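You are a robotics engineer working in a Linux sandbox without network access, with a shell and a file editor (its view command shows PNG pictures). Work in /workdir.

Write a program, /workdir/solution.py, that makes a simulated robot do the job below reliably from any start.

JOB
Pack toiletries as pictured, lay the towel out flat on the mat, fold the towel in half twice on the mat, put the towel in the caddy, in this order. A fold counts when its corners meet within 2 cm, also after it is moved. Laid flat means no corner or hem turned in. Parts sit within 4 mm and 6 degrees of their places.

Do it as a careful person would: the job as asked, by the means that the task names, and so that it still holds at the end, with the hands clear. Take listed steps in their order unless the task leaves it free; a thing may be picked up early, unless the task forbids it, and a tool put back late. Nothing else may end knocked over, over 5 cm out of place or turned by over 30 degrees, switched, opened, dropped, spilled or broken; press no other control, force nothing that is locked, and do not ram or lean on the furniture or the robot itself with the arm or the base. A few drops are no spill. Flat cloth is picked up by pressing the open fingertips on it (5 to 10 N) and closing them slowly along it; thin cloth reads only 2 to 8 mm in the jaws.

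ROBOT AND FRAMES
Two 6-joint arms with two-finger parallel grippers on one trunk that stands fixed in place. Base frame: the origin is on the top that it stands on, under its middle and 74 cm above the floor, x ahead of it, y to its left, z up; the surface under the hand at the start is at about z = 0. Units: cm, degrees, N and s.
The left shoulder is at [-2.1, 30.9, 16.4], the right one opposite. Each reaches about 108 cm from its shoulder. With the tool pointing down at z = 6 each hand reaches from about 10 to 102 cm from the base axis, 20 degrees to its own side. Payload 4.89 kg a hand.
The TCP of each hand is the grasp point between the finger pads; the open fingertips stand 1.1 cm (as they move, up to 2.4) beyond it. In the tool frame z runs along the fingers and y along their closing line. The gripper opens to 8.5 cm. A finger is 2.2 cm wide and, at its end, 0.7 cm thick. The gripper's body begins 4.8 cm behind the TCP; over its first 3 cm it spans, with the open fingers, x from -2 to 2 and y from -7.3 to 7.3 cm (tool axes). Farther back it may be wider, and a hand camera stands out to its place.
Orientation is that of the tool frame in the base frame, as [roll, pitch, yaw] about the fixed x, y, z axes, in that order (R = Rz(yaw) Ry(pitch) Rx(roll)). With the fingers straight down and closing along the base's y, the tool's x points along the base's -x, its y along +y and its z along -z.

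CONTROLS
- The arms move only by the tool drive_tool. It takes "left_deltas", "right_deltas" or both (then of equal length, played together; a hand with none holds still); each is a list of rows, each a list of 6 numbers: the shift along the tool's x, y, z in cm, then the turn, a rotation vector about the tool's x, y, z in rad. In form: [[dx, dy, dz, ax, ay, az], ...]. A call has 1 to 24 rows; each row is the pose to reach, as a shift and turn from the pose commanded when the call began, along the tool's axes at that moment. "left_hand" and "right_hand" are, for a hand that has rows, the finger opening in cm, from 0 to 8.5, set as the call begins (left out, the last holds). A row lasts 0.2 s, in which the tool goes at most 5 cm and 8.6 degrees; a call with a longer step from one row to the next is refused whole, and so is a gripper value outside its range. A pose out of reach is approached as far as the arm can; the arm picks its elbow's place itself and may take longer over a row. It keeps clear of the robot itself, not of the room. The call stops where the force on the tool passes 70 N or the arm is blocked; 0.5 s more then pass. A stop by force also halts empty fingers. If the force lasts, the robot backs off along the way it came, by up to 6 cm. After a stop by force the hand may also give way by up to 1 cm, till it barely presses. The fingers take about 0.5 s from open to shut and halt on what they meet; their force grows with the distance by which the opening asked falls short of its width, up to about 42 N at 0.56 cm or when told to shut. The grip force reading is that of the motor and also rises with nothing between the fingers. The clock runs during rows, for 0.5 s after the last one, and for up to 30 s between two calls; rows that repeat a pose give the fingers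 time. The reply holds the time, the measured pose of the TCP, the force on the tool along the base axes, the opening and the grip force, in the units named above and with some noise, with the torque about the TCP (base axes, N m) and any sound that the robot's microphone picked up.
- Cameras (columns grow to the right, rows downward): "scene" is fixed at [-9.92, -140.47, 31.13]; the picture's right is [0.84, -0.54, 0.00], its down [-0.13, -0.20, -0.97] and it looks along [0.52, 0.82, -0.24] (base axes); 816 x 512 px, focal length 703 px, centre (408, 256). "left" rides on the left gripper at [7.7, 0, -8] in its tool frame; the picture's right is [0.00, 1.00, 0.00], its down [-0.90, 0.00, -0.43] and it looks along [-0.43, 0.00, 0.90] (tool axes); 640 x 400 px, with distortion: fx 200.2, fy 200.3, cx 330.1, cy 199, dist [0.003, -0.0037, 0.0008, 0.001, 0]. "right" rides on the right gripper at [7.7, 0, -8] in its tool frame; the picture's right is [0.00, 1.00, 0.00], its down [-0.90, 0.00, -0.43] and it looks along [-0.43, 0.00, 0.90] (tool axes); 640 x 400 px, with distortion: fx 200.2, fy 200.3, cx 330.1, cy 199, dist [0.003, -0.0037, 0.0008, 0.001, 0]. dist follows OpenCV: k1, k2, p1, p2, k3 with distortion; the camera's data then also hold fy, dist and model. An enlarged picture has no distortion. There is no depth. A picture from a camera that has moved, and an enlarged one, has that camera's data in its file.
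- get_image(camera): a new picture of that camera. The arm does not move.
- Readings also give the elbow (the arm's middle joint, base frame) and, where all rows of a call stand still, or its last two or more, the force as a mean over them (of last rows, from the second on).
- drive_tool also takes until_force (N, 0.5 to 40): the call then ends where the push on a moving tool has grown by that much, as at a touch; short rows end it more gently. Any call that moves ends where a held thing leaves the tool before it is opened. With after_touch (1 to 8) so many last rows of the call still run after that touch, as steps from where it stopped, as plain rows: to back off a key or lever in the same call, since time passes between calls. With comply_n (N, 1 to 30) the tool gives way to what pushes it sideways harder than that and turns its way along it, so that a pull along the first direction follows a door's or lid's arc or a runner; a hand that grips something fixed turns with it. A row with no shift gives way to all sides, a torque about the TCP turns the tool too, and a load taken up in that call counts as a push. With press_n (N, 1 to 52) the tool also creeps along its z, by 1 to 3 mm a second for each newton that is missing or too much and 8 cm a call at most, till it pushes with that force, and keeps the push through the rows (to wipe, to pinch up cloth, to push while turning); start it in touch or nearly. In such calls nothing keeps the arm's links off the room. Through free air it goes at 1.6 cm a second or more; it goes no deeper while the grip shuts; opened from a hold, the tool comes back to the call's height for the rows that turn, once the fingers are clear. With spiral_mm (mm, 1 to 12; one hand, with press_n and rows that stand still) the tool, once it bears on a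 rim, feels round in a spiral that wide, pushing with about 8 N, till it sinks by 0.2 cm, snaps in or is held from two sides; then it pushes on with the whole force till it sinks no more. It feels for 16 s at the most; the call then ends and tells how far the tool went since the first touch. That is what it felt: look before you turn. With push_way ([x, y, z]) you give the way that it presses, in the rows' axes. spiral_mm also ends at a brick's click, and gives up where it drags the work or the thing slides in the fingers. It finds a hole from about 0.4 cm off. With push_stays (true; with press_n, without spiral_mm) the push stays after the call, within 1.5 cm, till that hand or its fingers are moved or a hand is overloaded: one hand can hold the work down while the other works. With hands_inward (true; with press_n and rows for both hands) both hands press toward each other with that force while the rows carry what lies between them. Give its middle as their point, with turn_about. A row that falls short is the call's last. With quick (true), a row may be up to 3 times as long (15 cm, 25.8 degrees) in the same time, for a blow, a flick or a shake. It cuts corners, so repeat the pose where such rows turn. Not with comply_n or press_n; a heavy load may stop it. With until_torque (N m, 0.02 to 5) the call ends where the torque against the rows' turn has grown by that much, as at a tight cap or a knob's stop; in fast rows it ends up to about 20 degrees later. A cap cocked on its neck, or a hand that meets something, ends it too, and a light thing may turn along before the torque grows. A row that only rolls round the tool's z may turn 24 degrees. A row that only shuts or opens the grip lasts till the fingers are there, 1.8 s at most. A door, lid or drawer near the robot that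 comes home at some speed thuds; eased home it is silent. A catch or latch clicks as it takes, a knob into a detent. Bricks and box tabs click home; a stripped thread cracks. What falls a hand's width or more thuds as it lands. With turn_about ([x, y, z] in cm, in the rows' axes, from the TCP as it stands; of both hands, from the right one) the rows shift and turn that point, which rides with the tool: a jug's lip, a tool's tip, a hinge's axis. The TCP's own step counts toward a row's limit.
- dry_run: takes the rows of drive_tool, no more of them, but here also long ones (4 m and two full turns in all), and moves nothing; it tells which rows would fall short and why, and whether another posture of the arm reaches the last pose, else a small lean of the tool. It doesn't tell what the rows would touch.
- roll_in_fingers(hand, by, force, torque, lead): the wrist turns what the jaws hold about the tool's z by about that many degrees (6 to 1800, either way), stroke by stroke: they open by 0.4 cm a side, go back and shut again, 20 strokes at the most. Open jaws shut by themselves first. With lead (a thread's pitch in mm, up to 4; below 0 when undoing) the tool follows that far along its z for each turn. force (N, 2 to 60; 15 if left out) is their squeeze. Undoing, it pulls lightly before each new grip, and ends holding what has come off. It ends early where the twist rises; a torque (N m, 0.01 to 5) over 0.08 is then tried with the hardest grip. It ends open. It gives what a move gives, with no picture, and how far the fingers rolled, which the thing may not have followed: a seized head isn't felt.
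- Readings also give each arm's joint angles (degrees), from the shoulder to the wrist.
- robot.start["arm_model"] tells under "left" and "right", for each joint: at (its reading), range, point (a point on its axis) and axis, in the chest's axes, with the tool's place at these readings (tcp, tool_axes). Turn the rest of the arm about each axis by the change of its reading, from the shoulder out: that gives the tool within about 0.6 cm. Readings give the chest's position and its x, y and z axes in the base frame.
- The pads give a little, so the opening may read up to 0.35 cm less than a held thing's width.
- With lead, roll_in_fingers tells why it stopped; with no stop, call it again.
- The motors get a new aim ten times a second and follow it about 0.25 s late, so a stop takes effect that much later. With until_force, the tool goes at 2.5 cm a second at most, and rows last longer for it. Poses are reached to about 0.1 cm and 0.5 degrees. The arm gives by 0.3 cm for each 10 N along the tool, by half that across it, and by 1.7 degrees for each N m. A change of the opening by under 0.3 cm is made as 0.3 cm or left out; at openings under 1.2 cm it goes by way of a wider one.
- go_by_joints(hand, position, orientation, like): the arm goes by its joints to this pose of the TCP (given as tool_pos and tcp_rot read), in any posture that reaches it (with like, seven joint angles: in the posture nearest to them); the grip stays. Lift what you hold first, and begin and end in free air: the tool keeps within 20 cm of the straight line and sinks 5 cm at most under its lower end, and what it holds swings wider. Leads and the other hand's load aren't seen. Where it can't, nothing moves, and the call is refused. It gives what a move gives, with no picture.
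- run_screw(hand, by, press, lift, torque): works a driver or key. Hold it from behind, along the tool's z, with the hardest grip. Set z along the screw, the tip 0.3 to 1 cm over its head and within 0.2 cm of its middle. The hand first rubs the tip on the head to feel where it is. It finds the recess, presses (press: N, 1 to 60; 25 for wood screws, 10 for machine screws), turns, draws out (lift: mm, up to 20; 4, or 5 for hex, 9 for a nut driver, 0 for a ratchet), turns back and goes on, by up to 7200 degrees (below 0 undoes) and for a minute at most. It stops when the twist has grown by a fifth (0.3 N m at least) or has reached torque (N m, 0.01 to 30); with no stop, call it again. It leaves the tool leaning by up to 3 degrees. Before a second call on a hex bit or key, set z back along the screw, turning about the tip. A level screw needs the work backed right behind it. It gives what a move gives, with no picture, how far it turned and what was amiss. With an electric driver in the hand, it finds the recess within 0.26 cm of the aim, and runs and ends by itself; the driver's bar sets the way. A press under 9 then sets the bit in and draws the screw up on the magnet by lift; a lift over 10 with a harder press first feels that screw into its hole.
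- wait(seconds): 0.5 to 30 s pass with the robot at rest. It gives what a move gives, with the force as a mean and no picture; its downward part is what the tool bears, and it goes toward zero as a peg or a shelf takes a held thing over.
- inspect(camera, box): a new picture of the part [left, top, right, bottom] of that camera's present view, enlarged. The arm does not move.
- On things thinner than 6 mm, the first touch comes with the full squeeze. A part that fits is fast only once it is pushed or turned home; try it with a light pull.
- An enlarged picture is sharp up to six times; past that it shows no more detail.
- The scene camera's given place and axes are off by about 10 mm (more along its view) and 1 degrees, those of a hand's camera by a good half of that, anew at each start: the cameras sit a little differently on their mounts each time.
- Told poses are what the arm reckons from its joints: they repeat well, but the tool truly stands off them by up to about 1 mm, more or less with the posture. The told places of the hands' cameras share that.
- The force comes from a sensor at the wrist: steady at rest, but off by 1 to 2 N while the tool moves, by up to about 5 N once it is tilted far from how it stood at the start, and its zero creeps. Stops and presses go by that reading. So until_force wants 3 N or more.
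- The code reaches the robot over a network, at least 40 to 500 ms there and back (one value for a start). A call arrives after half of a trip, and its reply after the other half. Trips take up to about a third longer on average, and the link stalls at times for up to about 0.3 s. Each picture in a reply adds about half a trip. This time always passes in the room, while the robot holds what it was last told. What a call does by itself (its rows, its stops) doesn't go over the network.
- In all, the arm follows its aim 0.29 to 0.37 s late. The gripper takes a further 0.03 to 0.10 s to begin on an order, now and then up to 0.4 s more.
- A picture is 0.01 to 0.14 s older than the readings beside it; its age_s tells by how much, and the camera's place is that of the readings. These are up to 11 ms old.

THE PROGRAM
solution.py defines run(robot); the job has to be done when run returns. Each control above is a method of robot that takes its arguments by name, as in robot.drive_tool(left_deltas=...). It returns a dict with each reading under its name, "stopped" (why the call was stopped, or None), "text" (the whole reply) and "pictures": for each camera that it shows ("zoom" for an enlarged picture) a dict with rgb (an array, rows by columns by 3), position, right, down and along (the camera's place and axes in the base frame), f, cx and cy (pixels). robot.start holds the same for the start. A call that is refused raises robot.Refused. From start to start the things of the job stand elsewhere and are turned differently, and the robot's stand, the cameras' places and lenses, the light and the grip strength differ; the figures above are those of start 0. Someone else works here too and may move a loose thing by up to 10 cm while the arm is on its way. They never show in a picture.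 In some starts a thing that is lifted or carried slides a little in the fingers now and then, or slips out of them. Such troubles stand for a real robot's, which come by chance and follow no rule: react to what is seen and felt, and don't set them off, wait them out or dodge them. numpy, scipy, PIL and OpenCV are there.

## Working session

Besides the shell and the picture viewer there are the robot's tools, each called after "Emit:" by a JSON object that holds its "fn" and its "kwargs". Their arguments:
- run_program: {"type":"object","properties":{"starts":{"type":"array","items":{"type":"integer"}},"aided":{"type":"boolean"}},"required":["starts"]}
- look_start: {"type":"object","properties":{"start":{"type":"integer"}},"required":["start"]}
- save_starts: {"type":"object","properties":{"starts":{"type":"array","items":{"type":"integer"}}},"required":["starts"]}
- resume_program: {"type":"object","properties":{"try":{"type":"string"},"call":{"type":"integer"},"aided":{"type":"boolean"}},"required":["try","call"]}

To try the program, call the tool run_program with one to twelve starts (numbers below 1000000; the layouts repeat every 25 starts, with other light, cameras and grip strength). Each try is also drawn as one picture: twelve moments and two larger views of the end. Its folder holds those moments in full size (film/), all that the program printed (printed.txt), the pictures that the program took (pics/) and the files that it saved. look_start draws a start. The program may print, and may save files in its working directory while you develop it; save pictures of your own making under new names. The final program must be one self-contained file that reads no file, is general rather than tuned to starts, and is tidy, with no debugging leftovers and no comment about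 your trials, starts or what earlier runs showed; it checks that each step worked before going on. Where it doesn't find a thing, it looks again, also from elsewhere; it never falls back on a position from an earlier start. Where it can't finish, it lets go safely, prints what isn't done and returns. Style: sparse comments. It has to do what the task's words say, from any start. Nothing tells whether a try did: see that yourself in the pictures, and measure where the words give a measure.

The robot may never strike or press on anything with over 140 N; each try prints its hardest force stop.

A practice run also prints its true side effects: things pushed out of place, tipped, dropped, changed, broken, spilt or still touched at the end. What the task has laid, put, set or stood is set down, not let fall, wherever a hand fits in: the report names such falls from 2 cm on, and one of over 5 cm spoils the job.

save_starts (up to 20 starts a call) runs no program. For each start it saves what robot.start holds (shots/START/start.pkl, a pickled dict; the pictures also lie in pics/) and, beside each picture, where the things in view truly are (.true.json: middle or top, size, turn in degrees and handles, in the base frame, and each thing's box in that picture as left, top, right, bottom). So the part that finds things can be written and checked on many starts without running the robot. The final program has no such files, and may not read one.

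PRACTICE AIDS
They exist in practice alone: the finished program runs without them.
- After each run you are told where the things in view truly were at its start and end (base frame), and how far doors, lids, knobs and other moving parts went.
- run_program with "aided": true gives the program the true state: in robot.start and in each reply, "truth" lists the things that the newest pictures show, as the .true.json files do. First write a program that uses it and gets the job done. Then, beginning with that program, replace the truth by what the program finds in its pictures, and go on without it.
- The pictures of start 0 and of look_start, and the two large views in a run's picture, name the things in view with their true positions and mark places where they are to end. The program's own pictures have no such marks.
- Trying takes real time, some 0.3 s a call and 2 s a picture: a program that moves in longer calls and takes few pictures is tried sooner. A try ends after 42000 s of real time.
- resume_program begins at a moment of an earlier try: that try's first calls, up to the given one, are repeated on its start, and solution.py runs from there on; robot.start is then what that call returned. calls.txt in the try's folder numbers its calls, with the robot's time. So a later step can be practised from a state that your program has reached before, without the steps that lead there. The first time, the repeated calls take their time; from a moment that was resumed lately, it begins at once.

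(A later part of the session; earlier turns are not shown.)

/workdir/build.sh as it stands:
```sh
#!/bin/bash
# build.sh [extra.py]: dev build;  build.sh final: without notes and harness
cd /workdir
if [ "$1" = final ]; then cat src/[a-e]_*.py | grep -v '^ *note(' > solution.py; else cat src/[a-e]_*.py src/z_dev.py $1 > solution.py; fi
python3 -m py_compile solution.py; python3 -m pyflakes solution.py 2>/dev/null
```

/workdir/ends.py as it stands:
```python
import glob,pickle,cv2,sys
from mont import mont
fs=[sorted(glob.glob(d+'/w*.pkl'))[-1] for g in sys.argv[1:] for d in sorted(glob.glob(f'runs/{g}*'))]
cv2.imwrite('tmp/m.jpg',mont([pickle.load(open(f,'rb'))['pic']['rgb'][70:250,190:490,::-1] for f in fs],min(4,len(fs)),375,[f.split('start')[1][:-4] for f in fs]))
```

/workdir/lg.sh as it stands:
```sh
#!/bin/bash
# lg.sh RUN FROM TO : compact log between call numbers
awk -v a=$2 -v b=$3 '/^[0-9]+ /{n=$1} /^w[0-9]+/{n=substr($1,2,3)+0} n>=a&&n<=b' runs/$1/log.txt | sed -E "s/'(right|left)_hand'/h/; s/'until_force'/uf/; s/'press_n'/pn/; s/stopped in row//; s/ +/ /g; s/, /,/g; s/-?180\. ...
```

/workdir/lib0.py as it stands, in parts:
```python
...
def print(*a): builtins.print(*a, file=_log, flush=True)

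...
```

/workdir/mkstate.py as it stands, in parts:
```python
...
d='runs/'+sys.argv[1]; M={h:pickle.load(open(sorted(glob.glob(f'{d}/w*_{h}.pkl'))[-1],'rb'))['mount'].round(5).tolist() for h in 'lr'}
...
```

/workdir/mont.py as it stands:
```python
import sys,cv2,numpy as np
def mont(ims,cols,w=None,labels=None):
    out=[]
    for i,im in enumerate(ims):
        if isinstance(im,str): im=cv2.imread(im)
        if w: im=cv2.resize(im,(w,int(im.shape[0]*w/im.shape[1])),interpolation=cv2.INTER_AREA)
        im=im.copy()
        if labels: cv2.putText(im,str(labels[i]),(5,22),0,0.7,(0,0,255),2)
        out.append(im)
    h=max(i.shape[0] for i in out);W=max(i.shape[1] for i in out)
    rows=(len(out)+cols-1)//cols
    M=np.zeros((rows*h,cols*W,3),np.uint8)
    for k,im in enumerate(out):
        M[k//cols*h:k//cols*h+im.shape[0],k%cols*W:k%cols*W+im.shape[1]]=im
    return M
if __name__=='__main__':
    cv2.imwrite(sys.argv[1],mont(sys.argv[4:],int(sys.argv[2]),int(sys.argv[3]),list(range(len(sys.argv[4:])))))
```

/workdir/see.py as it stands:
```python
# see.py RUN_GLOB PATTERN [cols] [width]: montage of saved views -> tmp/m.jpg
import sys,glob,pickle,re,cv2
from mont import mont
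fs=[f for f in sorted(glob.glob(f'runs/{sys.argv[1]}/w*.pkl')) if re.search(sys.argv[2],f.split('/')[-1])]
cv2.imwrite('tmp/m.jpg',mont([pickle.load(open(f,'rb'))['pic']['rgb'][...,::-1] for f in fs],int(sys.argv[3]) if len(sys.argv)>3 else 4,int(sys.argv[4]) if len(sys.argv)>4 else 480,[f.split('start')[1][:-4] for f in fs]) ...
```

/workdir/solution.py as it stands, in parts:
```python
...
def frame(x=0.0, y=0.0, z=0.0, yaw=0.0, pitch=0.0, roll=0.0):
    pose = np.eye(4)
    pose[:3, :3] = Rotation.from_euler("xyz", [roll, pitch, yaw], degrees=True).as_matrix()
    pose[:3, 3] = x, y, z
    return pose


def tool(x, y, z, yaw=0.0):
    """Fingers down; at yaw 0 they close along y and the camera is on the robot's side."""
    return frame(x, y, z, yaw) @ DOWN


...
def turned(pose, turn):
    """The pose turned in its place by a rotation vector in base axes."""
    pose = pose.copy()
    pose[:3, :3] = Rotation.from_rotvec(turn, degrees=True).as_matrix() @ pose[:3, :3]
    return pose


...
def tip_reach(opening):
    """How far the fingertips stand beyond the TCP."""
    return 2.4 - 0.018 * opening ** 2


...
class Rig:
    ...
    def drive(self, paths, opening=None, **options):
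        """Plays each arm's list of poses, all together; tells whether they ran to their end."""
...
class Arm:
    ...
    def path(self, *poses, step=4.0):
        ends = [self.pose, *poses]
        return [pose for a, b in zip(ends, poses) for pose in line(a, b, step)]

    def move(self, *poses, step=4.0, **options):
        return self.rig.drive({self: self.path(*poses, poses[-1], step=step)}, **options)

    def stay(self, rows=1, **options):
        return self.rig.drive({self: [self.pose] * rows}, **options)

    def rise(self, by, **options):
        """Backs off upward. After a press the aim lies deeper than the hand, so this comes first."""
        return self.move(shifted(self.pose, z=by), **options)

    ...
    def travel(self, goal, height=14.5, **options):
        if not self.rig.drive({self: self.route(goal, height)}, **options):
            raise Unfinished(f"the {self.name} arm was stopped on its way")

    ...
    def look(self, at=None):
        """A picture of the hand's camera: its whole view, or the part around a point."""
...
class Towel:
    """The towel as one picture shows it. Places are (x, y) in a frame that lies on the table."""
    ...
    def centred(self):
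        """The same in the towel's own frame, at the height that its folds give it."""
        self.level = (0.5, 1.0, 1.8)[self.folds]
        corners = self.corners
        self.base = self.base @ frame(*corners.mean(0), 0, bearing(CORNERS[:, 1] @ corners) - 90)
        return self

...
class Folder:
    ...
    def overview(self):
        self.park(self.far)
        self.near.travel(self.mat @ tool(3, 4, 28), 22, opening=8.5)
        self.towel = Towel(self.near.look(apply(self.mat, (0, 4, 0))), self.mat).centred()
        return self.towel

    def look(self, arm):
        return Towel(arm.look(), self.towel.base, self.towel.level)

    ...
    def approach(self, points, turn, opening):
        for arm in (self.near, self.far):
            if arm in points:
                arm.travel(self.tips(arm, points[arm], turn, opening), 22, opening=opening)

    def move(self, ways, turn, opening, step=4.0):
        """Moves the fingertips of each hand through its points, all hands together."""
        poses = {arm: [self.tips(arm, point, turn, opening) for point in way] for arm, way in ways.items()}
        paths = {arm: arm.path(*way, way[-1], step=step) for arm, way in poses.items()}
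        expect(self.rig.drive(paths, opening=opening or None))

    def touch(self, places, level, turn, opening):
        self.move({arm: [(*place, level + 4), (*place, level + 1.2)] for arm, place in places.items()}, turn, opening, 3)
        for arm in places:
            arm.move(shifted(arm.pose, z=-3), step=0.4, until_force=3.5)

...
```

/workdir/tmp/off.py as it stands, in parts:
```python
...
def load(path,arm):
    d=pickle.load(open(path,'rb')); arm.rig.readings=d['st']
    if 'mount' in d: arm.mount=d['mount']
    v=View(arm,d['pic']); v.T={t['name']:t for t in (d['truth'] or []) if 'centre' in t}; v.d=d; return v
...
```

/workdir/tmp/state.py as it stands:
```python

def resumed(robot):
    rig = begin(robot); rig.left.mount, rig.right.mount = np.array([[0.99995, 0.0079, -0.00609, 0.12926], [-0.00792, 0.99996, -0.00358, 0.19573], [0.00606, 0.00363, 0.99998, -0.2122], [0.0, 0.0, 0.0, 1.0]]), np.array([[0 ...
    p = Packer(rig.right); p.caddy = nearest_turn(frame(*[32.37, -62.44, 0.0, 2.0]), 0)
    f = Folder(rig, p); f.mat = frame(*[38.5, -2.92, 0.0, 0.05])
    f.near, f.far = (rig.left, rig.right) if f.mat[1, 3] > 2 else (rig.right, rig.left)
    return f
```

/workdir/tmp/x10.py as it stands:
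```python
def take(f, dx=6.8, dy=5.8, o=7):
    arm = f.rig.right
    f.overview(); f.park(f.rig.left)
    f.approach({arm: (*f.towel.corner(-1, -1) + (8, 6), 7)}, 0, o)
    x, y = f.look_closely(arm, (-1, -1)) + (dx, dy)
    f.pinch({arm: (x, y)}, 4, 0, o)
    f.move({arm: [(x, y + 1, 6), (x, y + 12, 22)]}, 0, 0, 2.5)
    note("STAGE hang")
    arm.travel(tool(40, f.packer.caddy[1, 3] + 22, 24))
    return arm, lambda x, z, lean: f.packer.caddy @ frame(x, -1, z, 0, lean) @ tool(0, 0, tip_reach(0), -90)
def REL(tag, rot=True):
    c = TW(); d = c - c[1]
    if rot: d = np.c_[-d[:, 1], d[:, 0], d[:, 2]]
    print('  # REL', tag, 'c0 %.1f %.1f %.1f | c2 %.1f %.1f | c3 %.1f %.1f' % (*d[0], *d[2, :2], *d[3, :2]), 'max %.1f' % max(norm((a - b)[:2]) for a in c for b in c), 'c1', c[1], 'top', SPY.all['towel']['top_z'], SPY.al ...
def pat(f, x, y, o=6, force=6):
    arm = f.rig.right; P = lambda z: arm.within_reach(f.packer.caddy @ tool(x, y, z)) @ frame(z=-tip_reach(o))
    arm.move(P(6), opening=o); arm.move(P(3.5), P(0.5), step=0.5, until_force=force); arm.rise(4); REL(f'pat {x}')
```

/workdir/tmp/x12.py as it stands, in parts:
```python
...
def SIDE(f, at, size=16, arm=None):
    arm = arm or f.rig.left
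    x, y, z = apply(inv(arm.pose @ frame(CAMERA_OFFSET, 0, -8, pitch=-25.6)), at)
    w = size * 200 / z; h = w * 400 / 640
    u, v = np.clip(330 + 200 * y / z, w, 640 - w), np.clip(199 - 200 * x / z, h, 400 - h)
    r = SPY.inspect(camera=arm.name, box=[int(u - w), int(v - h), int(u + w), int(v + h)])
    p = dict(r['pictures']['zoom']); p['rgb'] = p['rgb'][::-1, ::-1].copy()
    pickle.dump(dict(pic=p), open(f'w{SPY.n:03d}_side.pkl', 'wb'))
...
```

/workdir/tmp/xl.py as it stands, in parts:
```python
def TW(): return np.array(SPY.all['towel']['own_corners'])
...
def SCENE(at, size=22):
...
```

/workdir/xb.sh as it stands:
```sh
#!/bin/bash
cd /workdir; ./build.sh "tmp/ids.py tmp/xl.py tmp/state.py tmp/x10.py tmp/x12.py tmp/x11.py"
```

```bash
cd /workdir && for s in 4 3 14 22; do grep -B1 -m2 "SETBACK pick" runs/052_start$s/log.txt | grep close; done; grep "upright shampoo \[" runs/052_*/log.txt | awk '!s[$1]++' | cut -c6-90; grep -H -m1 -A2 "^20 grip" runs/0{21,52}_*/log.txt | grep -E "20 grip|21 carry" | sed -E 's/runs.(.*)\/log.txt.([0-9]+) [a-z]+ r t=\S+ p=\[\S+ \S+ (\S+)\] r=\[(\S+),.*F=\[.*, (\S+)\] (o=\S+ g=\S+).*/\1 \2 z\3 roll\4 F\5 \6/' | grep " 20 "; grep -l "^21 carry.*STOP" runs/0{21,52}_*/log.txt; python3 see.py 052_start4 'w0(73|75|78)' 3 520
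```

```text
  # close [ 45.95 -36.56   0.49  -0.33] [[0.31 0.95] [1.89 0.77] [1.11 0.72]]
  # close [ 45.97 -36.56   0.44  -0.66] [[0.77 0.91] [1.88 0.78] [1.2  0.73]]
  # close [ 35.53 -26.75   0.36 132.2 ] [[0.24 0.93] [0.5  0.87] [5.   0.  ]]
  # close [ 35.03 -76.5    0.47  92.63] [[0.27 0.91] [0.37 0.87] [5.   0.  ]]
  # close [ 44.43 -28.16   0.42  91.65] [[0.15 0.98] [0.94 0.98] [5.   0.  ]]
052_start12/log.txt:  # upright shampoo [ 44.66 -26.76   0.37  -0.1 ] 0.76
052_start14/log.txt:  # upright shampoo [ 46.05 -76.55   0.33  -0.45] 0.86
052_start16/log.txt:  # upright shampoo [ 45.98 -26.64   0.29 179.98] 0.40
052_start19/log.txt:  # upright shampoo [ 37.06 -21.58   0.36   2.46] 0.84
052_start2/log.txt:  # upright shampoo [ 44.28 -47.42   0.43 179.9 ] 0.81
052_start20/log.txt:  # upright shampoo [ 46.04 -76.69   0.34 179.36] 0.85
052_start22/log.txt:  # upright shampoo [ 42.42 -36.34   0.35   1.49] 0.84
052_start3/log.txt:  # upright shampoo [ 46.51 -26.75   0.35  -0.12] 0.76
052_start4/log.txt:  # upright shampoo [ 45.95 -36.55   0.5  179.67] 1.29
052_start8/log.txt:  # upright shampoo [ 45.97 -46.56   0.37  -0.33] 0.68
052_start9/log.txt:  # upright shampoo [ 42.85 -76.97   0.34 178.73] 0.83
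021_start0 20 z3.71 roll-180.0 F4.4 o=5.22 g=40.8
021_start12 20 z3.66 roll180.0 F0.8 o=5.18 g=24.3
021_start14 20 z3.58 roll180.0 F3.5 o=5.2 g=38.5
021_start16 20 z3.58 roll180.0 F4.5 o=5.2 g=24.1
021_start19 20 z3.56 roll-179.9 F3.9 o=5.2 g=28.2
021_start2 20 z3.78 roll-174.4 F9.6 o=5.2 g=38.9
021_start23 20 z3.62 roll-180.0 F0.2 o=5.2 g=19.3
021_start3 20 z3.58 roll-179.8 F0.5 o=5.2 g=26.1
021_start6 20 z3.61 roll-179.9 F6.0 o=5.21 g=18.7
021_start7 20 z3.6 roll-180.0 F0.9 o=5.21 g=29.7
021_start8 20 z3.64 roll-179.1 F0.4 o=5.19 g=40.6
021_start9 20 z3.6 roll-180.0 F3.3 o=5.2 g=32.0
052_start12 20 z3.61 roll-179.8 F1.2 o=5.18 g=24.2
052_start14 20 z3.63 roll180.0 F0.1 o=5.2 g=38.7
052_start16 20 z3.57 roll179.9 F4.2 o=5.2 g=24.1
052_start19 20 z3.56 roll-179.9 F0.4 o=5.2 g=28.0
052_start2 20 z3.81 roll-174.0 F9.3 o=5.2 g=38.9
052_start20 20 z3.58 roll179.9 F0.6 o=5.21 g=31.3
052_start22 20 z3.63 roll-178.7 F2.9 o=5.2 g=32.0
052_start24 20 z3.86 roll-174.5 F7.2 o=5.19 g=31.3
052_start3 20 z3.56 roll179.9 F0.3 o=5.2 g=25.8
052_start4 20 z3.61 roll179.8 F0.0 o=5.2 g=20.4
052_start8 20 z3.58 roll-179.5 F3.0 o=5.19 g=40.6
052_start9 20 z3.6 roll-180.0 F2.8 o=5.2 g=32.0
runs/021_start12/log.txt
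runs/052_start2/log.txt
runs/052_start24/log.txt
runs/052_start9/log.txt
3
```

View /workdir/tmp/m.jpg

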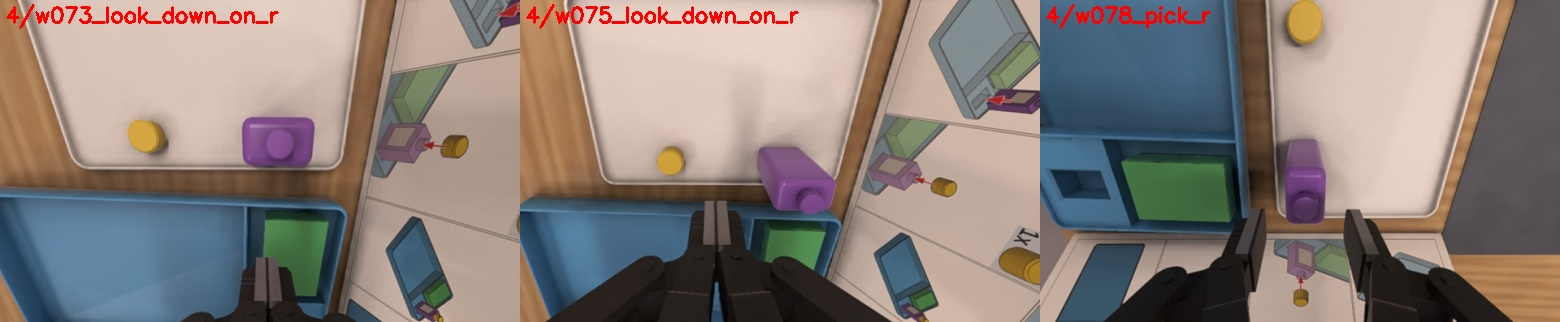

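```bash
cd /workdir
python3 ends.py 052_start{2,3,8,9,14,16,12} 2>&1 | tail -1
```

```text
(no output)
```

View /workdir/tmp/m.jpg

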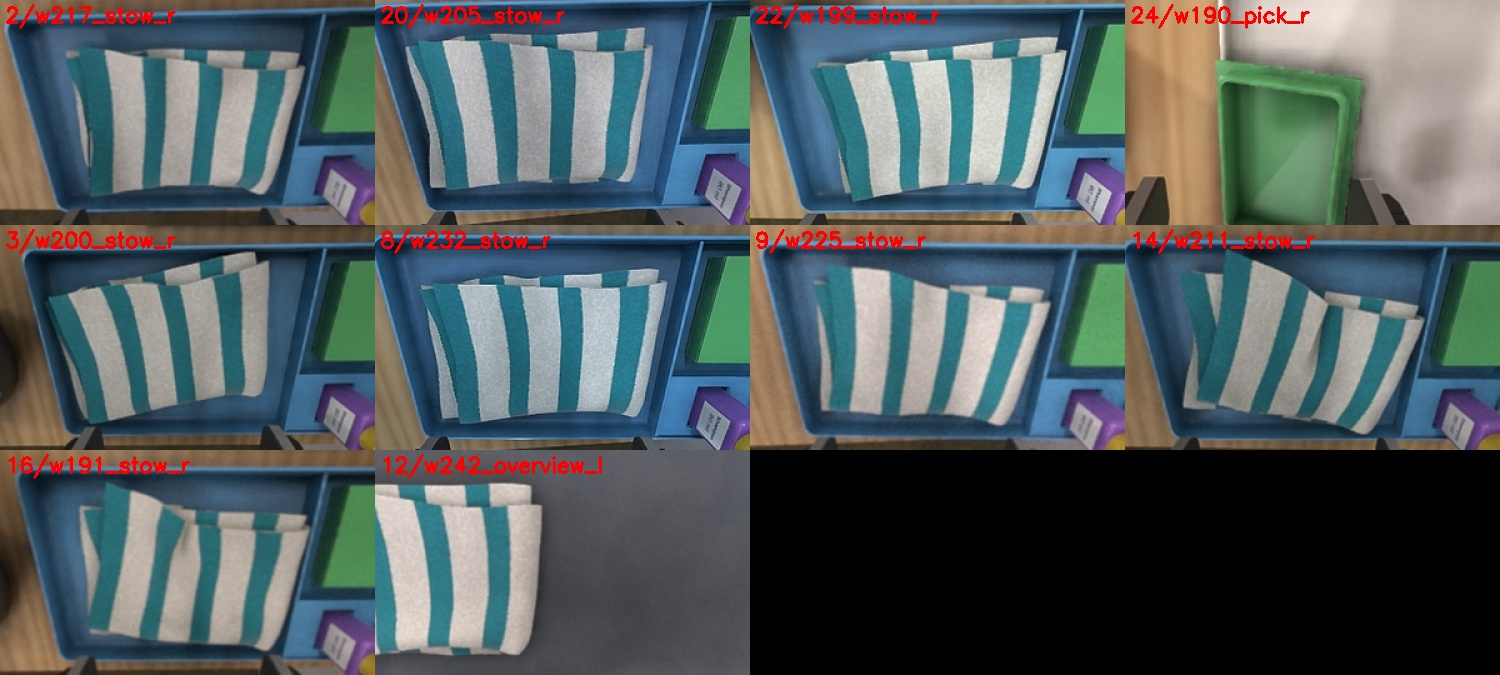

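```bash
cd /workdir && cat mkstate.py; python3 mkstate.py 052_start2; cat tmp/state.py | cut -c1-150
cat > tmp/x14.py <<'E'
def R3(tag):
    c = TW(); d = c - c[1]
    print('  # REL', tag, 'c0 %.1f %.1f %.1f | c2 %.1f %.1f %.1f | c3 %.1f %.1f %.1f' % (*d[0], *d[2], *d[3]), 'max %.1f' % max(norm((a - b)[:2]) for a in c for b in c), 'c1', c[1], 'top', SPY.all['towel']['top_z'], file=_log, flush=True)
def quarter_turn(f, goal):
    arm = f.rig.right
    f.overview(); R3('before')
    f.approach({arm: (0, 0, 7)}, -90, 8)
    f.touch({arm: (0, 0)}, 2, -90, 8)
    shift = goal @ inv(f.towel.base)
    f.rig.drive({arm: arm.path(*[shift @ arm.pose] * 2, step=1.2)}, press_n=5)
    arm.rise(5); R3('turned')
    f.towel = Towel(arm.look(), goal).centred() if 0 else f.towel
E
cat > tmp/x11.py <<'E'
def dev_run(robot):
    f = resumed(robot); arm = f.rig.right; my = f.mat[1, 3]
    goal = frame(32, my - 5, 0, 90)
    quarter_turn(f, goal)
    end = TW()[:, 0].max()
    f.rig.left.travel(turned(tool(50, my + 21, 10, -90), (-45, 0, 0)), 24, opening=8.5)
    S = lambda z=4: SIDE(f, (end - 4, my - 5, z), 16)
    P = lambda x, z, o: tool(x, my - 5, z + tip_reach(o))
    arm.move(P(end - 3, 6, 8), P(end - 3, 3.2, 8)); arm.move(P(end - 3, 0, 8), step=0.4, until_force=3.5)
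    arm.stay(2, opening=5, press_n=6); R3(f'arched {arm.opening}'); S()
    arm.rise(6); R3('left'); S()
    Q = lambda x, z, lean, o: frame(x, my - 5, z, 0, lean) @ tool(-o / 2, 0, tip_reach(o), -90)
    arm.travel(Q(end + 1.5, 1.2, 55, 5.5), 12, opening=5.5); S(); arm.look()
    arm.move(Q(end - 1.5, 1.2, 55, 5.5), Q(end - 3.2, 2, 65, 5.5), step=0.5); R3('in'); S()
    arm.stay(2, opening=0); R3(f'shut {arm.opening}'); S()
E
./xb.sh; cat tmp/x14.py >> solution.py; sed -i 's#tmp/x12.py#tmp/x12.py tmp/x14.py#' xb.sh; cat rl.sh
```

```text
# mkstate.py RUN_startN -> tmp/state.py with resumed(robot) giving a ready Folder
import sys,glob,pickle,re,numpy as np
d='runs/'+sys.argv[1]; M={h:pickle.load(open(sorted(glob.glob(f'{d}/w*_{h}.pkl'))[-1],'rb'))['mount'].round(5).tolist() for h in 'lr'}
log=open(d+'/log.txt').read()
num=lambda pat:[float(x) for x in re.findall(pat,log)[-1].split()]
open('tmp/state.py','w').write(f'''
def resumed(robot):
    rig = begin(robot); rig.left.mount, rig.right.mount = np.array({M['l']}), np.array({M['r']})
    p = Packer(rig.right); p.caddy = nearest_turn(frame(*{num(r"# calibrated [^ ]+ .(.*?)]")}), 0)
    f = Folder(rig, p); f.mat = frame(*{num(r"# left calibrated [^ ]+ .(.*?)]")})
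    f.near, f.far = (rig.left, rig.right) if f.mat[1, 3] > 2 else (rig.right, rig.left)
    return f
''')

def resumed(robot):
    rig = begin(robot); rig.left.mount, rig.right.mount = np.array([[0.99995, 0.00857, -0.00547, 0.10882], [-0.00859, 0.99996, -0.00366, 0.23124], [0.
    p = Packer(rig.right); p.caddy = nearest_turn(frame(*[32.39, -62.45, 0.0, 2.12]), 0)
    f = Folder(rig, p); f.mat = frame(*[38.52, -2.95, 0.0, 0.09])
    f.near, f.far = (rig.left, rig.right) if f.mat[1, 3] > 2 else (rig.right, rig.left)
    return f
#!/bin/bash
cd /workdir; for d in $(ls -d runs/* | tail -${1:-1}); do echo $d; grep -E "REL|STOP|Error|Setback" $d/log.txt | grep -v touch | sed 's/  # REL //' | cut -c1-170; done
```

Emit:
{"fn": "resume_program", "kwargs": {"try": "052_start2", "call": 197, "aided": true}}

```text
start 2: the program crashed; ended at 421 s after 9 calls; force stops 1, the hardest at 70 N; side effects: none; picture: runs/053_start2/film.png
truly, at the start (base frame, cm): caddy middle [32.4, -62.6, 1.6], turned -88.0 degrees; soap dish middle [29.8, -39.4, 1.3], turned -90.0 degrees; pink soap middle [38.3, -39.4, 1.6], turned -85.0 degrees; travel shampoo middle [44.3, -47.5, 5.1], turned 0.0 degrees; soap dish lid middle [46.6, -39.4, 1.5], turned -90.0 degrees; shampoo cap middle [33.3, -47.5, 1.3], turned 90.0 degrees; towel middle [38.0, 10.5, 0.4], its own corners [[29.3, 35.7, 0.7], [20.0, -7.4, 0.4], [46.8, -14.0, 0.4], [54.9, 29.1, 1.0]], 100% lying open; mat top [38.5, -3.0, 0.2], turned -90.0 degrees; caddy top [27.7, -62.7, 0.4], turned -88.0 degrees
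truly, at the end (base frame, cm): caddy middle [32.4, -62.7, 1.6], turned -88.0 degrees; soap dish middle [45.1, -58.5, 1.3], turned -88.0 degrees; pink soap middle [45.1, -58.7, 2.0], turned -88.0 degrees; travel shampoo middle [45.4, -68.1, 5.1], turned -88.0 degrees; soap dish lid middle [45.1, -58.5, 2.6], turned -88.0 degrees; shampoo cap middle [45.4, -68.1, 9.5], turned 110.0 degrees; towel middle [32.0, -8.1, 1.3], its own corners [[41.0, -15.2, 2.7], [41.6, -15.3, 0.4], [42.4, -15.3, 1.0], [42.1, -15.1, 1.6]], 27% lying open; mat top [38.5, -3.0, 0.2], turned -90.0 degrees; mosquito trap middle [46.1, 35.1, 6.8], turned -84.0 degrees; emergency lantern middle [47.3, 46.4, 7.5], turned -90.0 degrees; green lead middle [32.0, 43.8, 0.2]; white toiletry tray middle [38.3, -41.9, 0.6], turned -90.0 degrees; yellow lead middle [22.5, 40.3, 0.2]
truly, parts that move: light switch rocker turns from -7 (shut) to 7 (open) degrees: 7 at the start, 7 to 7 on the way, 7 at the end
Traceback (most recent call last):
  File "solution.py", line 1214, in run
    try: (globals().get('dev_run') or _plain_run)(SPY)
         ~~~~~~~~~~~~~~~~~~~~~~~~~~~~~~~~~~~~~~~~^^^^^
  File "solution.py", line 1431, in dev_run
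    f.rig.left.travel(turned(tool(50, my + 21, 10, -90), (-45, 0, 0)), 24, opening=8.5)
    ~~~~~~~~~~~~~~~~~^^^^^^^^^^^^^^^^^^^^^^^^^^^^^^^^^^^^^^^^^^^^^^^^^^^^^^^^^^^^^^^^^^
  File "solution.py", line 218, in travel
    raise Unfinished(f"the {self.name} arm was stopped on its way")
<run_path>.Unfinished: the left arm was stopped on its way
```

```bash
cd /workdir && ./rl.sh; sed -i 's/tool(50, my + 21, 10, -90)/tool(36, my + 17, 12, -90)/' tmp/x11.py; ./xb.sh
```

```text
runs/053_start2
before c0 0.0 0.5 2.3 | c2 -0.1 -0.7 0.6 | c3 0.1 -0.4 1.2 max 1.2 c1 [ 29.5 -21.3   0.4] top 3.4
turned c0 -0.6 0.1 2.3 | c2 0.8 0.0 0.6 | c3 0.5 0.2 1.2 max 1.4 c1 [ 41.6 -15.3   0.4] top 3.4
9 dev_run l t=421.4 p=[50.04, 18.05, 12.02] r=[-179.5, 44.8, 90.0] F=[0.6, -0.9, 2.1] o=8.48 g=0.0 {'left_hand': 8.5} STOP row 20 (left hand): the force on the tool passe
```

Emit:
{"fn": "resume_program", "kwargs": {"try": "052_start2", "call": 197, "aided": true}}

```text
start 2: the program ran to its end; ended at 437 s after 22 calls; force stops 0; side effects: striped towel is still touched; picture: runs/054_start2/film.png
truly, at the start (base frame, cm): caddy middle [32.4, -62.6, 1.6], turned -88.0 degrees; soap dish middle [29.8, -39.4, 1.3], turned -90.0 degrees; pink soap middle [38.3, -39.4, 1.6], turned -85.0 degrees; travel shampoo middle [44.3, -47.5, 5.1], turned 0.0 degrees; soap dish lid middle [46.6, -39.4, 1.5], turned -90.0 degrees; shampoo cap middle [33.3, -47.5, 1.3], turned 90.0 degrees; towel middle [38.0, 10.5, 0.4], its own corners [[29.3, 35.7, 0.7], [20.0, -7.4, 0.4], [46.8, -14.0, 0.4], [54.9, 29.1, 1.0]], 100% lying open; mat top [38.5, -3.0, 0.2], turned -90.0 degrees; caddy top [27.7, -62.7, 0.4], turned -88.0 degrees
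truly, at the end (base frame, cm): caddy middle [32.4, -62.7, 1.6], turned -88.0 degrees; travel shampoo middle [45.4, -68.1, 5.1], turned -88.0 degrees; soap dish lid middle [45.1, -58.5, 2.6], turned -88.0 degrees; shampoo cap middle [45.4, -68.1, 9.5], turned 110.0 degrees; towel middle [31.6, -7.9, 1.8], its own corners [[39.6, -13.9, 6.4], [41.7, -14.7, 0.4], [41.3, -12.8, 2.7], [40.6, -14.1, 5.4]], 25% lying open; mat top [38.5, -3.0, 0.2], turned -90.0 degrees; mosquito trap middle [46.3, 34.9, 6.8], turned -85.0 degrees; yellow lead middle [22.5, 40.3, 0.2]; green lead middle [32.0, 43.8, 0.2]; white toiletry tray middle [38.3, -41.9, 0.6], turned -90.0 degrees; emergency lantern middle [47.3, 46.4, 7.5], turned -90.0 degrees; yellow small plug middle [24.7, 54.2, 0.6], turned 0.0 degrees; yellow wide plug middle [20.3, 54.2, 0.5], turned 0.0 degrees
```

```bash
cd /workdir && ./rl.sh; cat > sv.sh <<'E'
#!/bin/bash
cd /workdir; python3 see.py $(ls runs | tail -1) "${1:-.}" ${2:-3} ${3:-500}
E
chmod +x sv.sh; ./sv.sh 'side|dev'
```

```text
runs/054_start2
before c0 0.0 0.5 2.3 | c2 -0.1 -0.7 0.6 | c3 0.1 -0.4 1.2 max 1.2 c1 [ 29.5 -21.3   0.4] top 3.4
turned c0 -0.5 0.0 2.3 | c2 0.8 -0.1 0.6 | c3 0.5 0.1 1.2 max 1.3 c1 [ 41.6 -15.3   0.4] top 3.4
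arched 4.88 c0 -0.5 0.2 1.7 | c2 0.8 0.0 0.7 | c3 0.5 0.3 1.2 max 1.3 c1 [ 41.8 -13.4   0.4] top 4.3
14 rise r t=427.8 p=[39.37, -7.96, 9.22] r=[179.9, 0.0, -180.0] F=[-0.3, 1.2, 0.3] o=5.08 g=0.1  STOP row 3 (right hand): the held thing left the tool; the commanded pose
left c0 -0.5 0.0 2.2 | c2 0.8 -0.1 0.6 | c3 0.5 0.1 1.2 max 1.3 c1 [ 41.9 -14.8   0.4] top 3.4
in c0 -1.2 -0.1 3.6 | c2 0.7 1.1 0.2 | c3 0.3 0.5 2.3 max 2.2 c1 [ 41.7 -14.5   0.5] top 4.9
shut 0.77 c0 -2.1 0.8 6.0 | c2 -0.4 1.9 2.3 | c3 -1.1 0.6 4.9 max 2.2 c1 [ 41.7 -14.7   0.4] top 6.4
6
```

View /workdir/tmp/m.jpg

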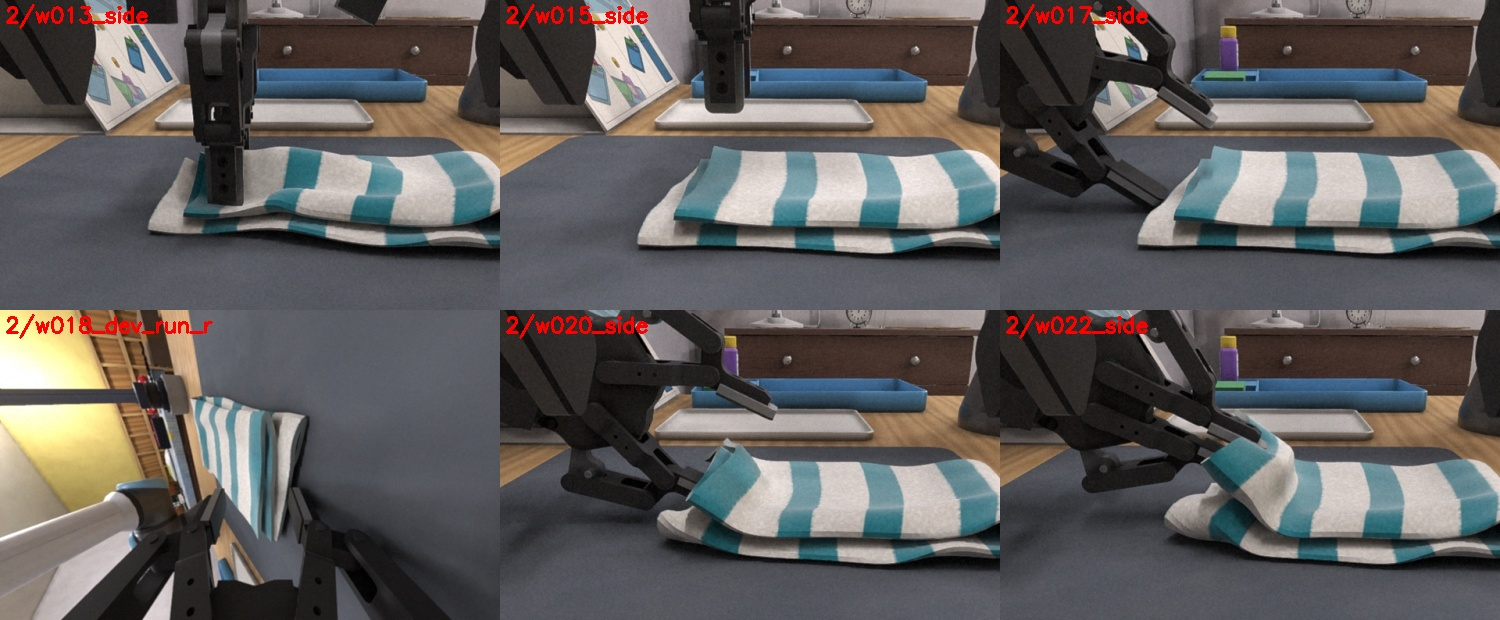

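```bash
cd /workdir
python3 - <<'E'
import cv2
from mont import mont
cv2.imwrite('tmp/m.jpg',mont([cv2.imread(f'shots/{s}/pics/000_scene.png') for s in (0,2,3,19)],2,700,['0','2','3','19']))
E
```

```text
(no output)
```

View /workdir/tmp/m.jpg

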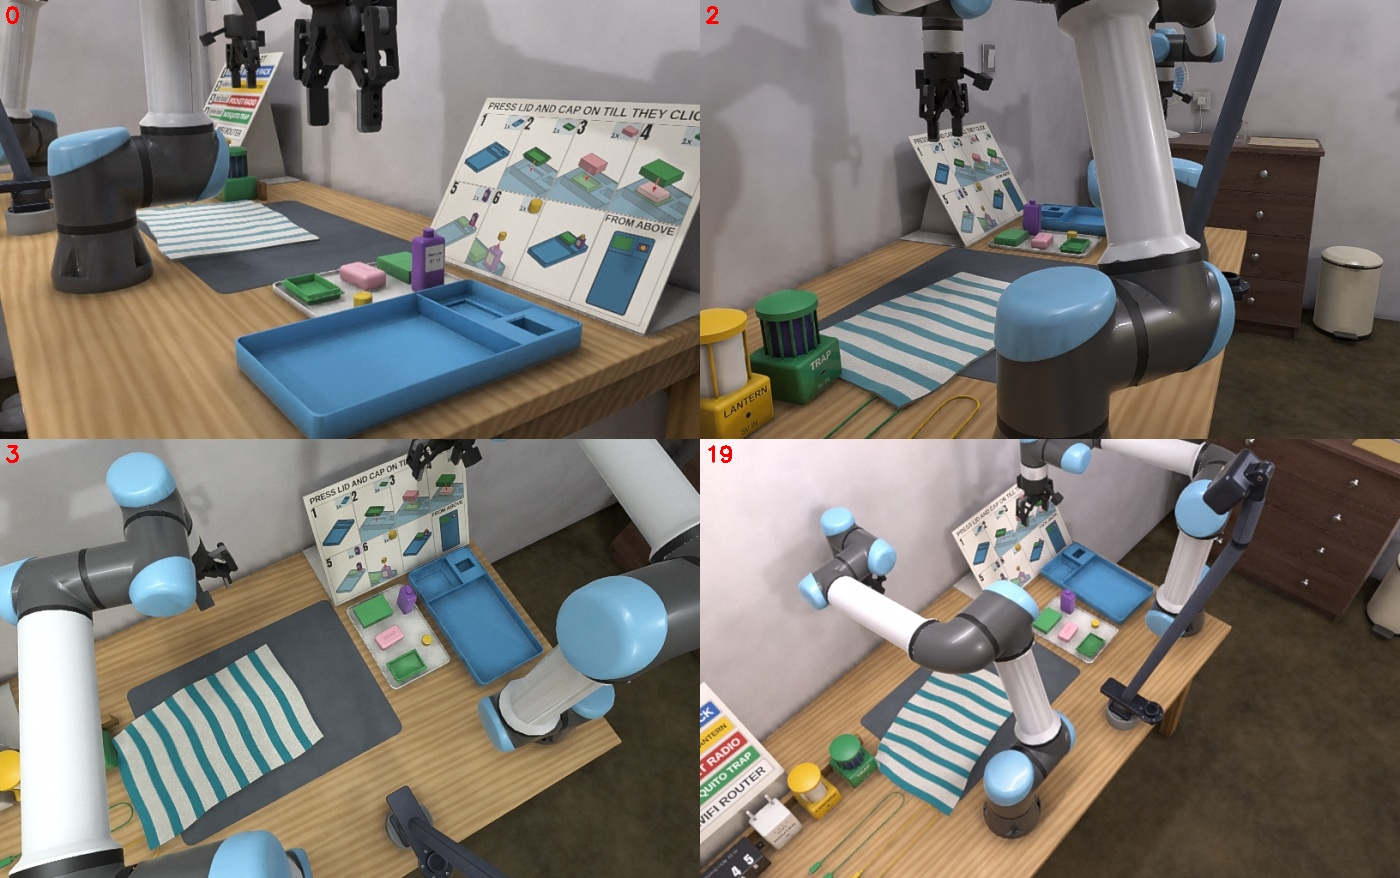

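```bash
cd /workdir && cat > tmp/x11.py <<'E'
def dev_run(robot):
    f = resumed(robot); arm = f.rig.right; L = f.rig.left; my = f.mat[1, 3]; y = my - 5
    quarter_turn(f, frame(32, y, 0, 90))
    end = TW()[:, 0].max()
    Q = lambda x, z, lean, o: frame(x, y, z, 0, lean) @ tool(-o / 2, 0, tip_reach(o), -90)
    arm.travel(Q(end + 6, 2, 55, 5.5), 12, opening=5.5)
    P = lambda z, o=8: frame(end - 6, y, z + 0.3, 0, -20) @ tool(0, 0, tip_reach(o))
    L.travel(P(6), 20, opening=8); L.move(P(3.2)); L.move(P(0), step=0.4, until_force=3.5)
    L.stay(2, opening=4.8, press_n=6); R3(f'arched {L.opening}'); arm.look(); SCENE((end - 3, y, 4), 14)
    arm.move(Q(end + 1, 1.0, 57, 5.5)); arm.look()
    arm.move(Q(end - 1.5, 1.0, 57, 5.5), Q(end - 2.8, 1.6, 65, 5.5), step=0.5); R3('in'); arm.look(); L.look(); SCENE((end - 3, y, 4), 14)
E
./xb.sh
```

```text
(no output)
```

Emit:
{"fn": "resume_program", "kwargs": {"try": "052_start2", "call": 197, "aided": true}}

```text
start 2: the program crashed; ended at 425 s after 10 calls; force stops 0; side effects: none; picture: runs/055_start2/film.png
truly, at the start (base frame, cm): caddy middle [32.4, -62.6, 1.6], turned -88.0 degrees; soap dish middle [29.8, -39.4, 1.3], turned -90.0 degrees; pink soap middle [38.3, -39.4, 1.6], turned -85.0 degrees; travel shampoo middle [44.3, -47.5, 5.1], turned 0.0 degrees; soap dish lid middle [46.6, -39.4, 1.5], turned -90.0 degrees; shampoo cap middle [33.3, -47.5, 1.3], turned 90.0 degrees; towel middle [38.0, 10.5, 0.4], its own corners [[29.3, 35.7, 0.7], [20.0, -7.4, 0.4], [46.8, -14.0, 0.4], [54.9, 29.1, 1.0]], 100% lying open; mat top [38.5, -3.0, 0.2], turned -90.0 degrees; caddy top [27.7, -62.7, 0.4], turned -88.0 degrees
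truly, at the end (base frame, cm): caddy middle [32.4, -62.7, 1.6], turned -88.0 degrees; travel shampoo middle [45.4, -68.1, 5.1], turned -88.0 degrees; soap dish lid middle [45.1, -58.5, 2.6], turned -88.0 degrees; shampoo cap middle [45.4, -68.1, 9.5], turned 110.0 degrees; towel middle [32.0, -8.1, 1.3], its own corners [[41.0, -15.3, 2.7], [41.6, -15.3, 0.4], [42.4, -15.4, 1.0], [42.1, -15.2, 1.6]], 27% lying open; mat top [38.5, -3.0, 0.2], turned -90.0 degrees; white toiletry tray middle [38.3, -41.9, 0.6], turned -90.0 degrees; mosquito trap middle [46.3, 34.9, 6.8], turned -85.0 degrees
Traceback (most recent call last):
  File "solution.py", line 1214, in run
    try: (globals().get('dev_run') or _plain_run)(SPY)
         ~~~~~~~~~~~~~~~~~~~~~~~~~~~~~~~~~~~~~~~~^^^^^
  File "solution.py", line 1445, in dev_run
    L.travel(P(6), 20, opening=8); L.move(P(3.2)); L.move(P(0), step=0.4, until_force=3.5)
    ~~~~~~~~^^^^^^^^^^^^^^^^^^^^^
  File "solution.py", line 218, in travel
    raise Unfinished(f"the {self.name} arm was stopped on its way")
<run_path>.Unfinished: the left arm was stopped on its way
```

```bash
cd /workdir && ./lg.sh $(ls runs | tail -1) 9 40 230 | grep -v "^ = \|^w"; ./sv.sh 'scene|dev'
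```

```text
9 dev_run r t=420.5 p=[48.35,-7.9,5.21] r=[-124.7,0.3,90.1] F=[-1.3,1.1,0.8] o=5.53 g=0.1 {h: 5.5} 
10 dev_run l t=424.6 p=[35.91,-5.59,20.56] r=[-180.0,18.8,-179.9] F=[0.4,-0.1,1.1] o=8.07 g=0.1 {h: 8.0} ['left hand out of reach,approached as far as the arm can: row 16 (row 16: the arm would meet the other arm; short by 2.5 cm 
Traceback (most recent call last):
 File "solution.py",line 1214,in run
 try: (globals().get('dev_run') or _plain_run)(SPY)
 ~~~~~~~~~~~~~~~~~~~~~~~~~~~~~~~~~~~~~~~~^^^^^
 File "solution.py",line 1445,in dev_run
 L.travel(P(6),20,opening=8); L.move(P(3.2)); L.move(P(0),step=0.4,until_force=3.5)
 ~~~~~~~~^^^^^^^^^^^^^^^^^^^^^
 File "solution.py",line 218,in travel
 raise Unfinished(f"the {self.name} arm was stopped on its way")
<run_path>.Unfinished: the left arm was stopped on its way
Traceback (most recent call last):
  File "/workdir/see.py", line 5, in <module>
    cv2.imwrite('tmp/m.jpg',mont([pickle.load(open(f,'rb'))['pic']['rgb'][...,::-1] for f in fs],int(sys.argv[3]) if len(sys.argv)>3 else 4,int(sys.argv[4]) if len(sys.argv)>4 else 480,[f.split('start')[1][:-4] for f in fs])); print(len(fs))
                            ~~~~^^^^^^^^^^^^^^^^^^^^^^^^^^^^^^^^^^^^^^^^^^^^^^^^^^^^^^^^^^^^^^^^^^^^^^^^^^^^^^^^^^^^^^^^^^^^^^^^^^^^^^^^^^^^^^^^^^^^^^^^^^^^^^^^^^^^^^^^^^^^^^^^^^^^^^^^^^^^^^^^^^^^^^^^^^^^^^^^^^^^^^^^^^^^^^^^
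  File "/workdir/mont.py", line 10, in mont
    h=max(i.shape[0] for i in out);W=max(i.shape[1] for i in out)
ValueError: max() iterable argument is empty
```

View /workdir/tmp/m.jpg

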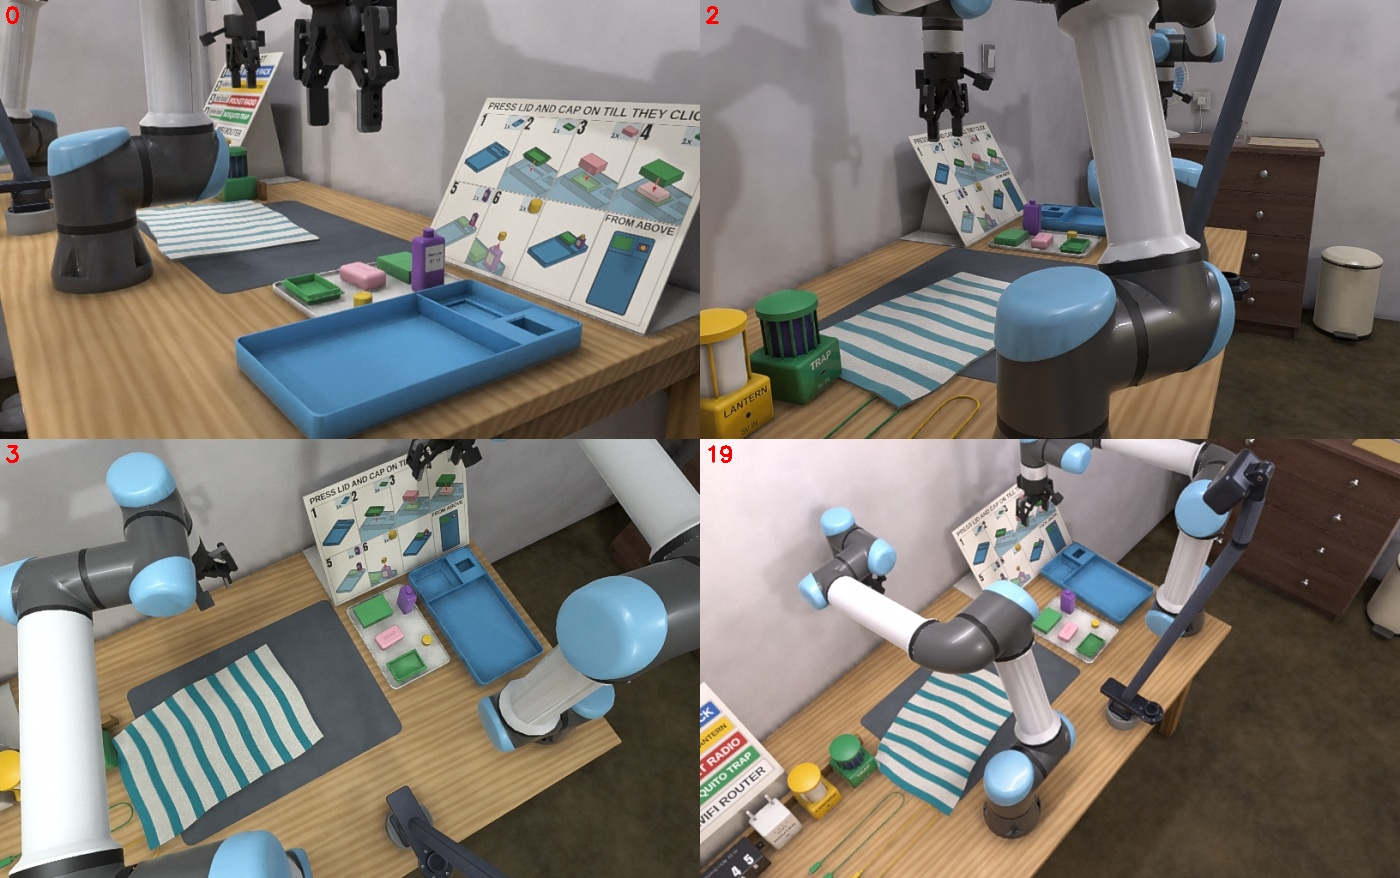

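```bash
cd /workdir && python3 - <<'E'
import pickle
s=pickle.load(open('shots/2/start.pkl','rb'))
import json
print(json.dumps(s['arm_model'])[:2200])
E
```

```text
{"left": {"at": [39.34, 19.82, 0.0, 72.33, 92.12, 89.99, 39.34], "range": [[-170.0, 170.0], [-95.0, 112.0], [0.0, 0.0], [2.0, 164.0], [-66.0, 273.0], [-170.0, 170.0], [-175.0, 175.0]], "point": [[6.0, 42.0, 0.0], [-2.75, 31.33, 0.0], [-2.75, 31.33, 0.0], [16.7, 32.32, 39.99], [47.0, 7.49, 38.52], [38.95, -2.33, 38.52], [46.68, -8.67, 28.51]], "axis": [[0.0, 0.0, -1.0], [0.6339, 0.7734, 0.0], [0.0, 0.0, 0.0], [0.6339, 0.7734, 0.0], [-0.6339, -0.7734, 0.0], [0.7734, -0.6339, -0.0005], [0.0005, -0.0001, 1.0]], "slides": [false, false, false, false, false, false, false], "tcp": [46.67, -8.66, 14.31], "tool_axes": [[-1.0, -0.0001, 0.0005], [-0.0001, 1.0, 0.0001], [-0.0005, 0.0001, -1.0]]}, "right": {"at": [-88.62, 4.4, 0.0, 100.74, 105.14, 90.0, -88.61], "range": [[-170.0, 170.0], [-95.0, 112.0], [0.0, 0.0], [2.0, 164.0], [-66.0, 273.0], [-170.0, 170.0], [-175.0, 175.0]], "point": [[6.0, -42.0, 0.0], [19.8, -41.67, 0.0], [19.8, -41.67, 0.0], [6.78, -45.24, 42.38], [7.69, -83.07, 32.14], [20.39, -82.76, 32.14], [20.63, -92.76, 22.14]], "axis": [[0.0, 0.0, 1.0], [0.9997, 0.0241, 0.0], [0.0, 0.0, 0.0], [0.9997, 0.0241, 0.0], [-0.9997, -0.0241, 0.0], [-0.0241, 0.9997, 0.0], [0.0, 0.0, -1.0]], "slides": [false, false, false, false, false, false, false], "tcp": [20.63, -92.76, 7.94], "tool_axes": [[-1.0, 0.0001, 0.0], [0.0001, 1.0, 0.0], [0.0, 0.0, -1.0]]}}
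```

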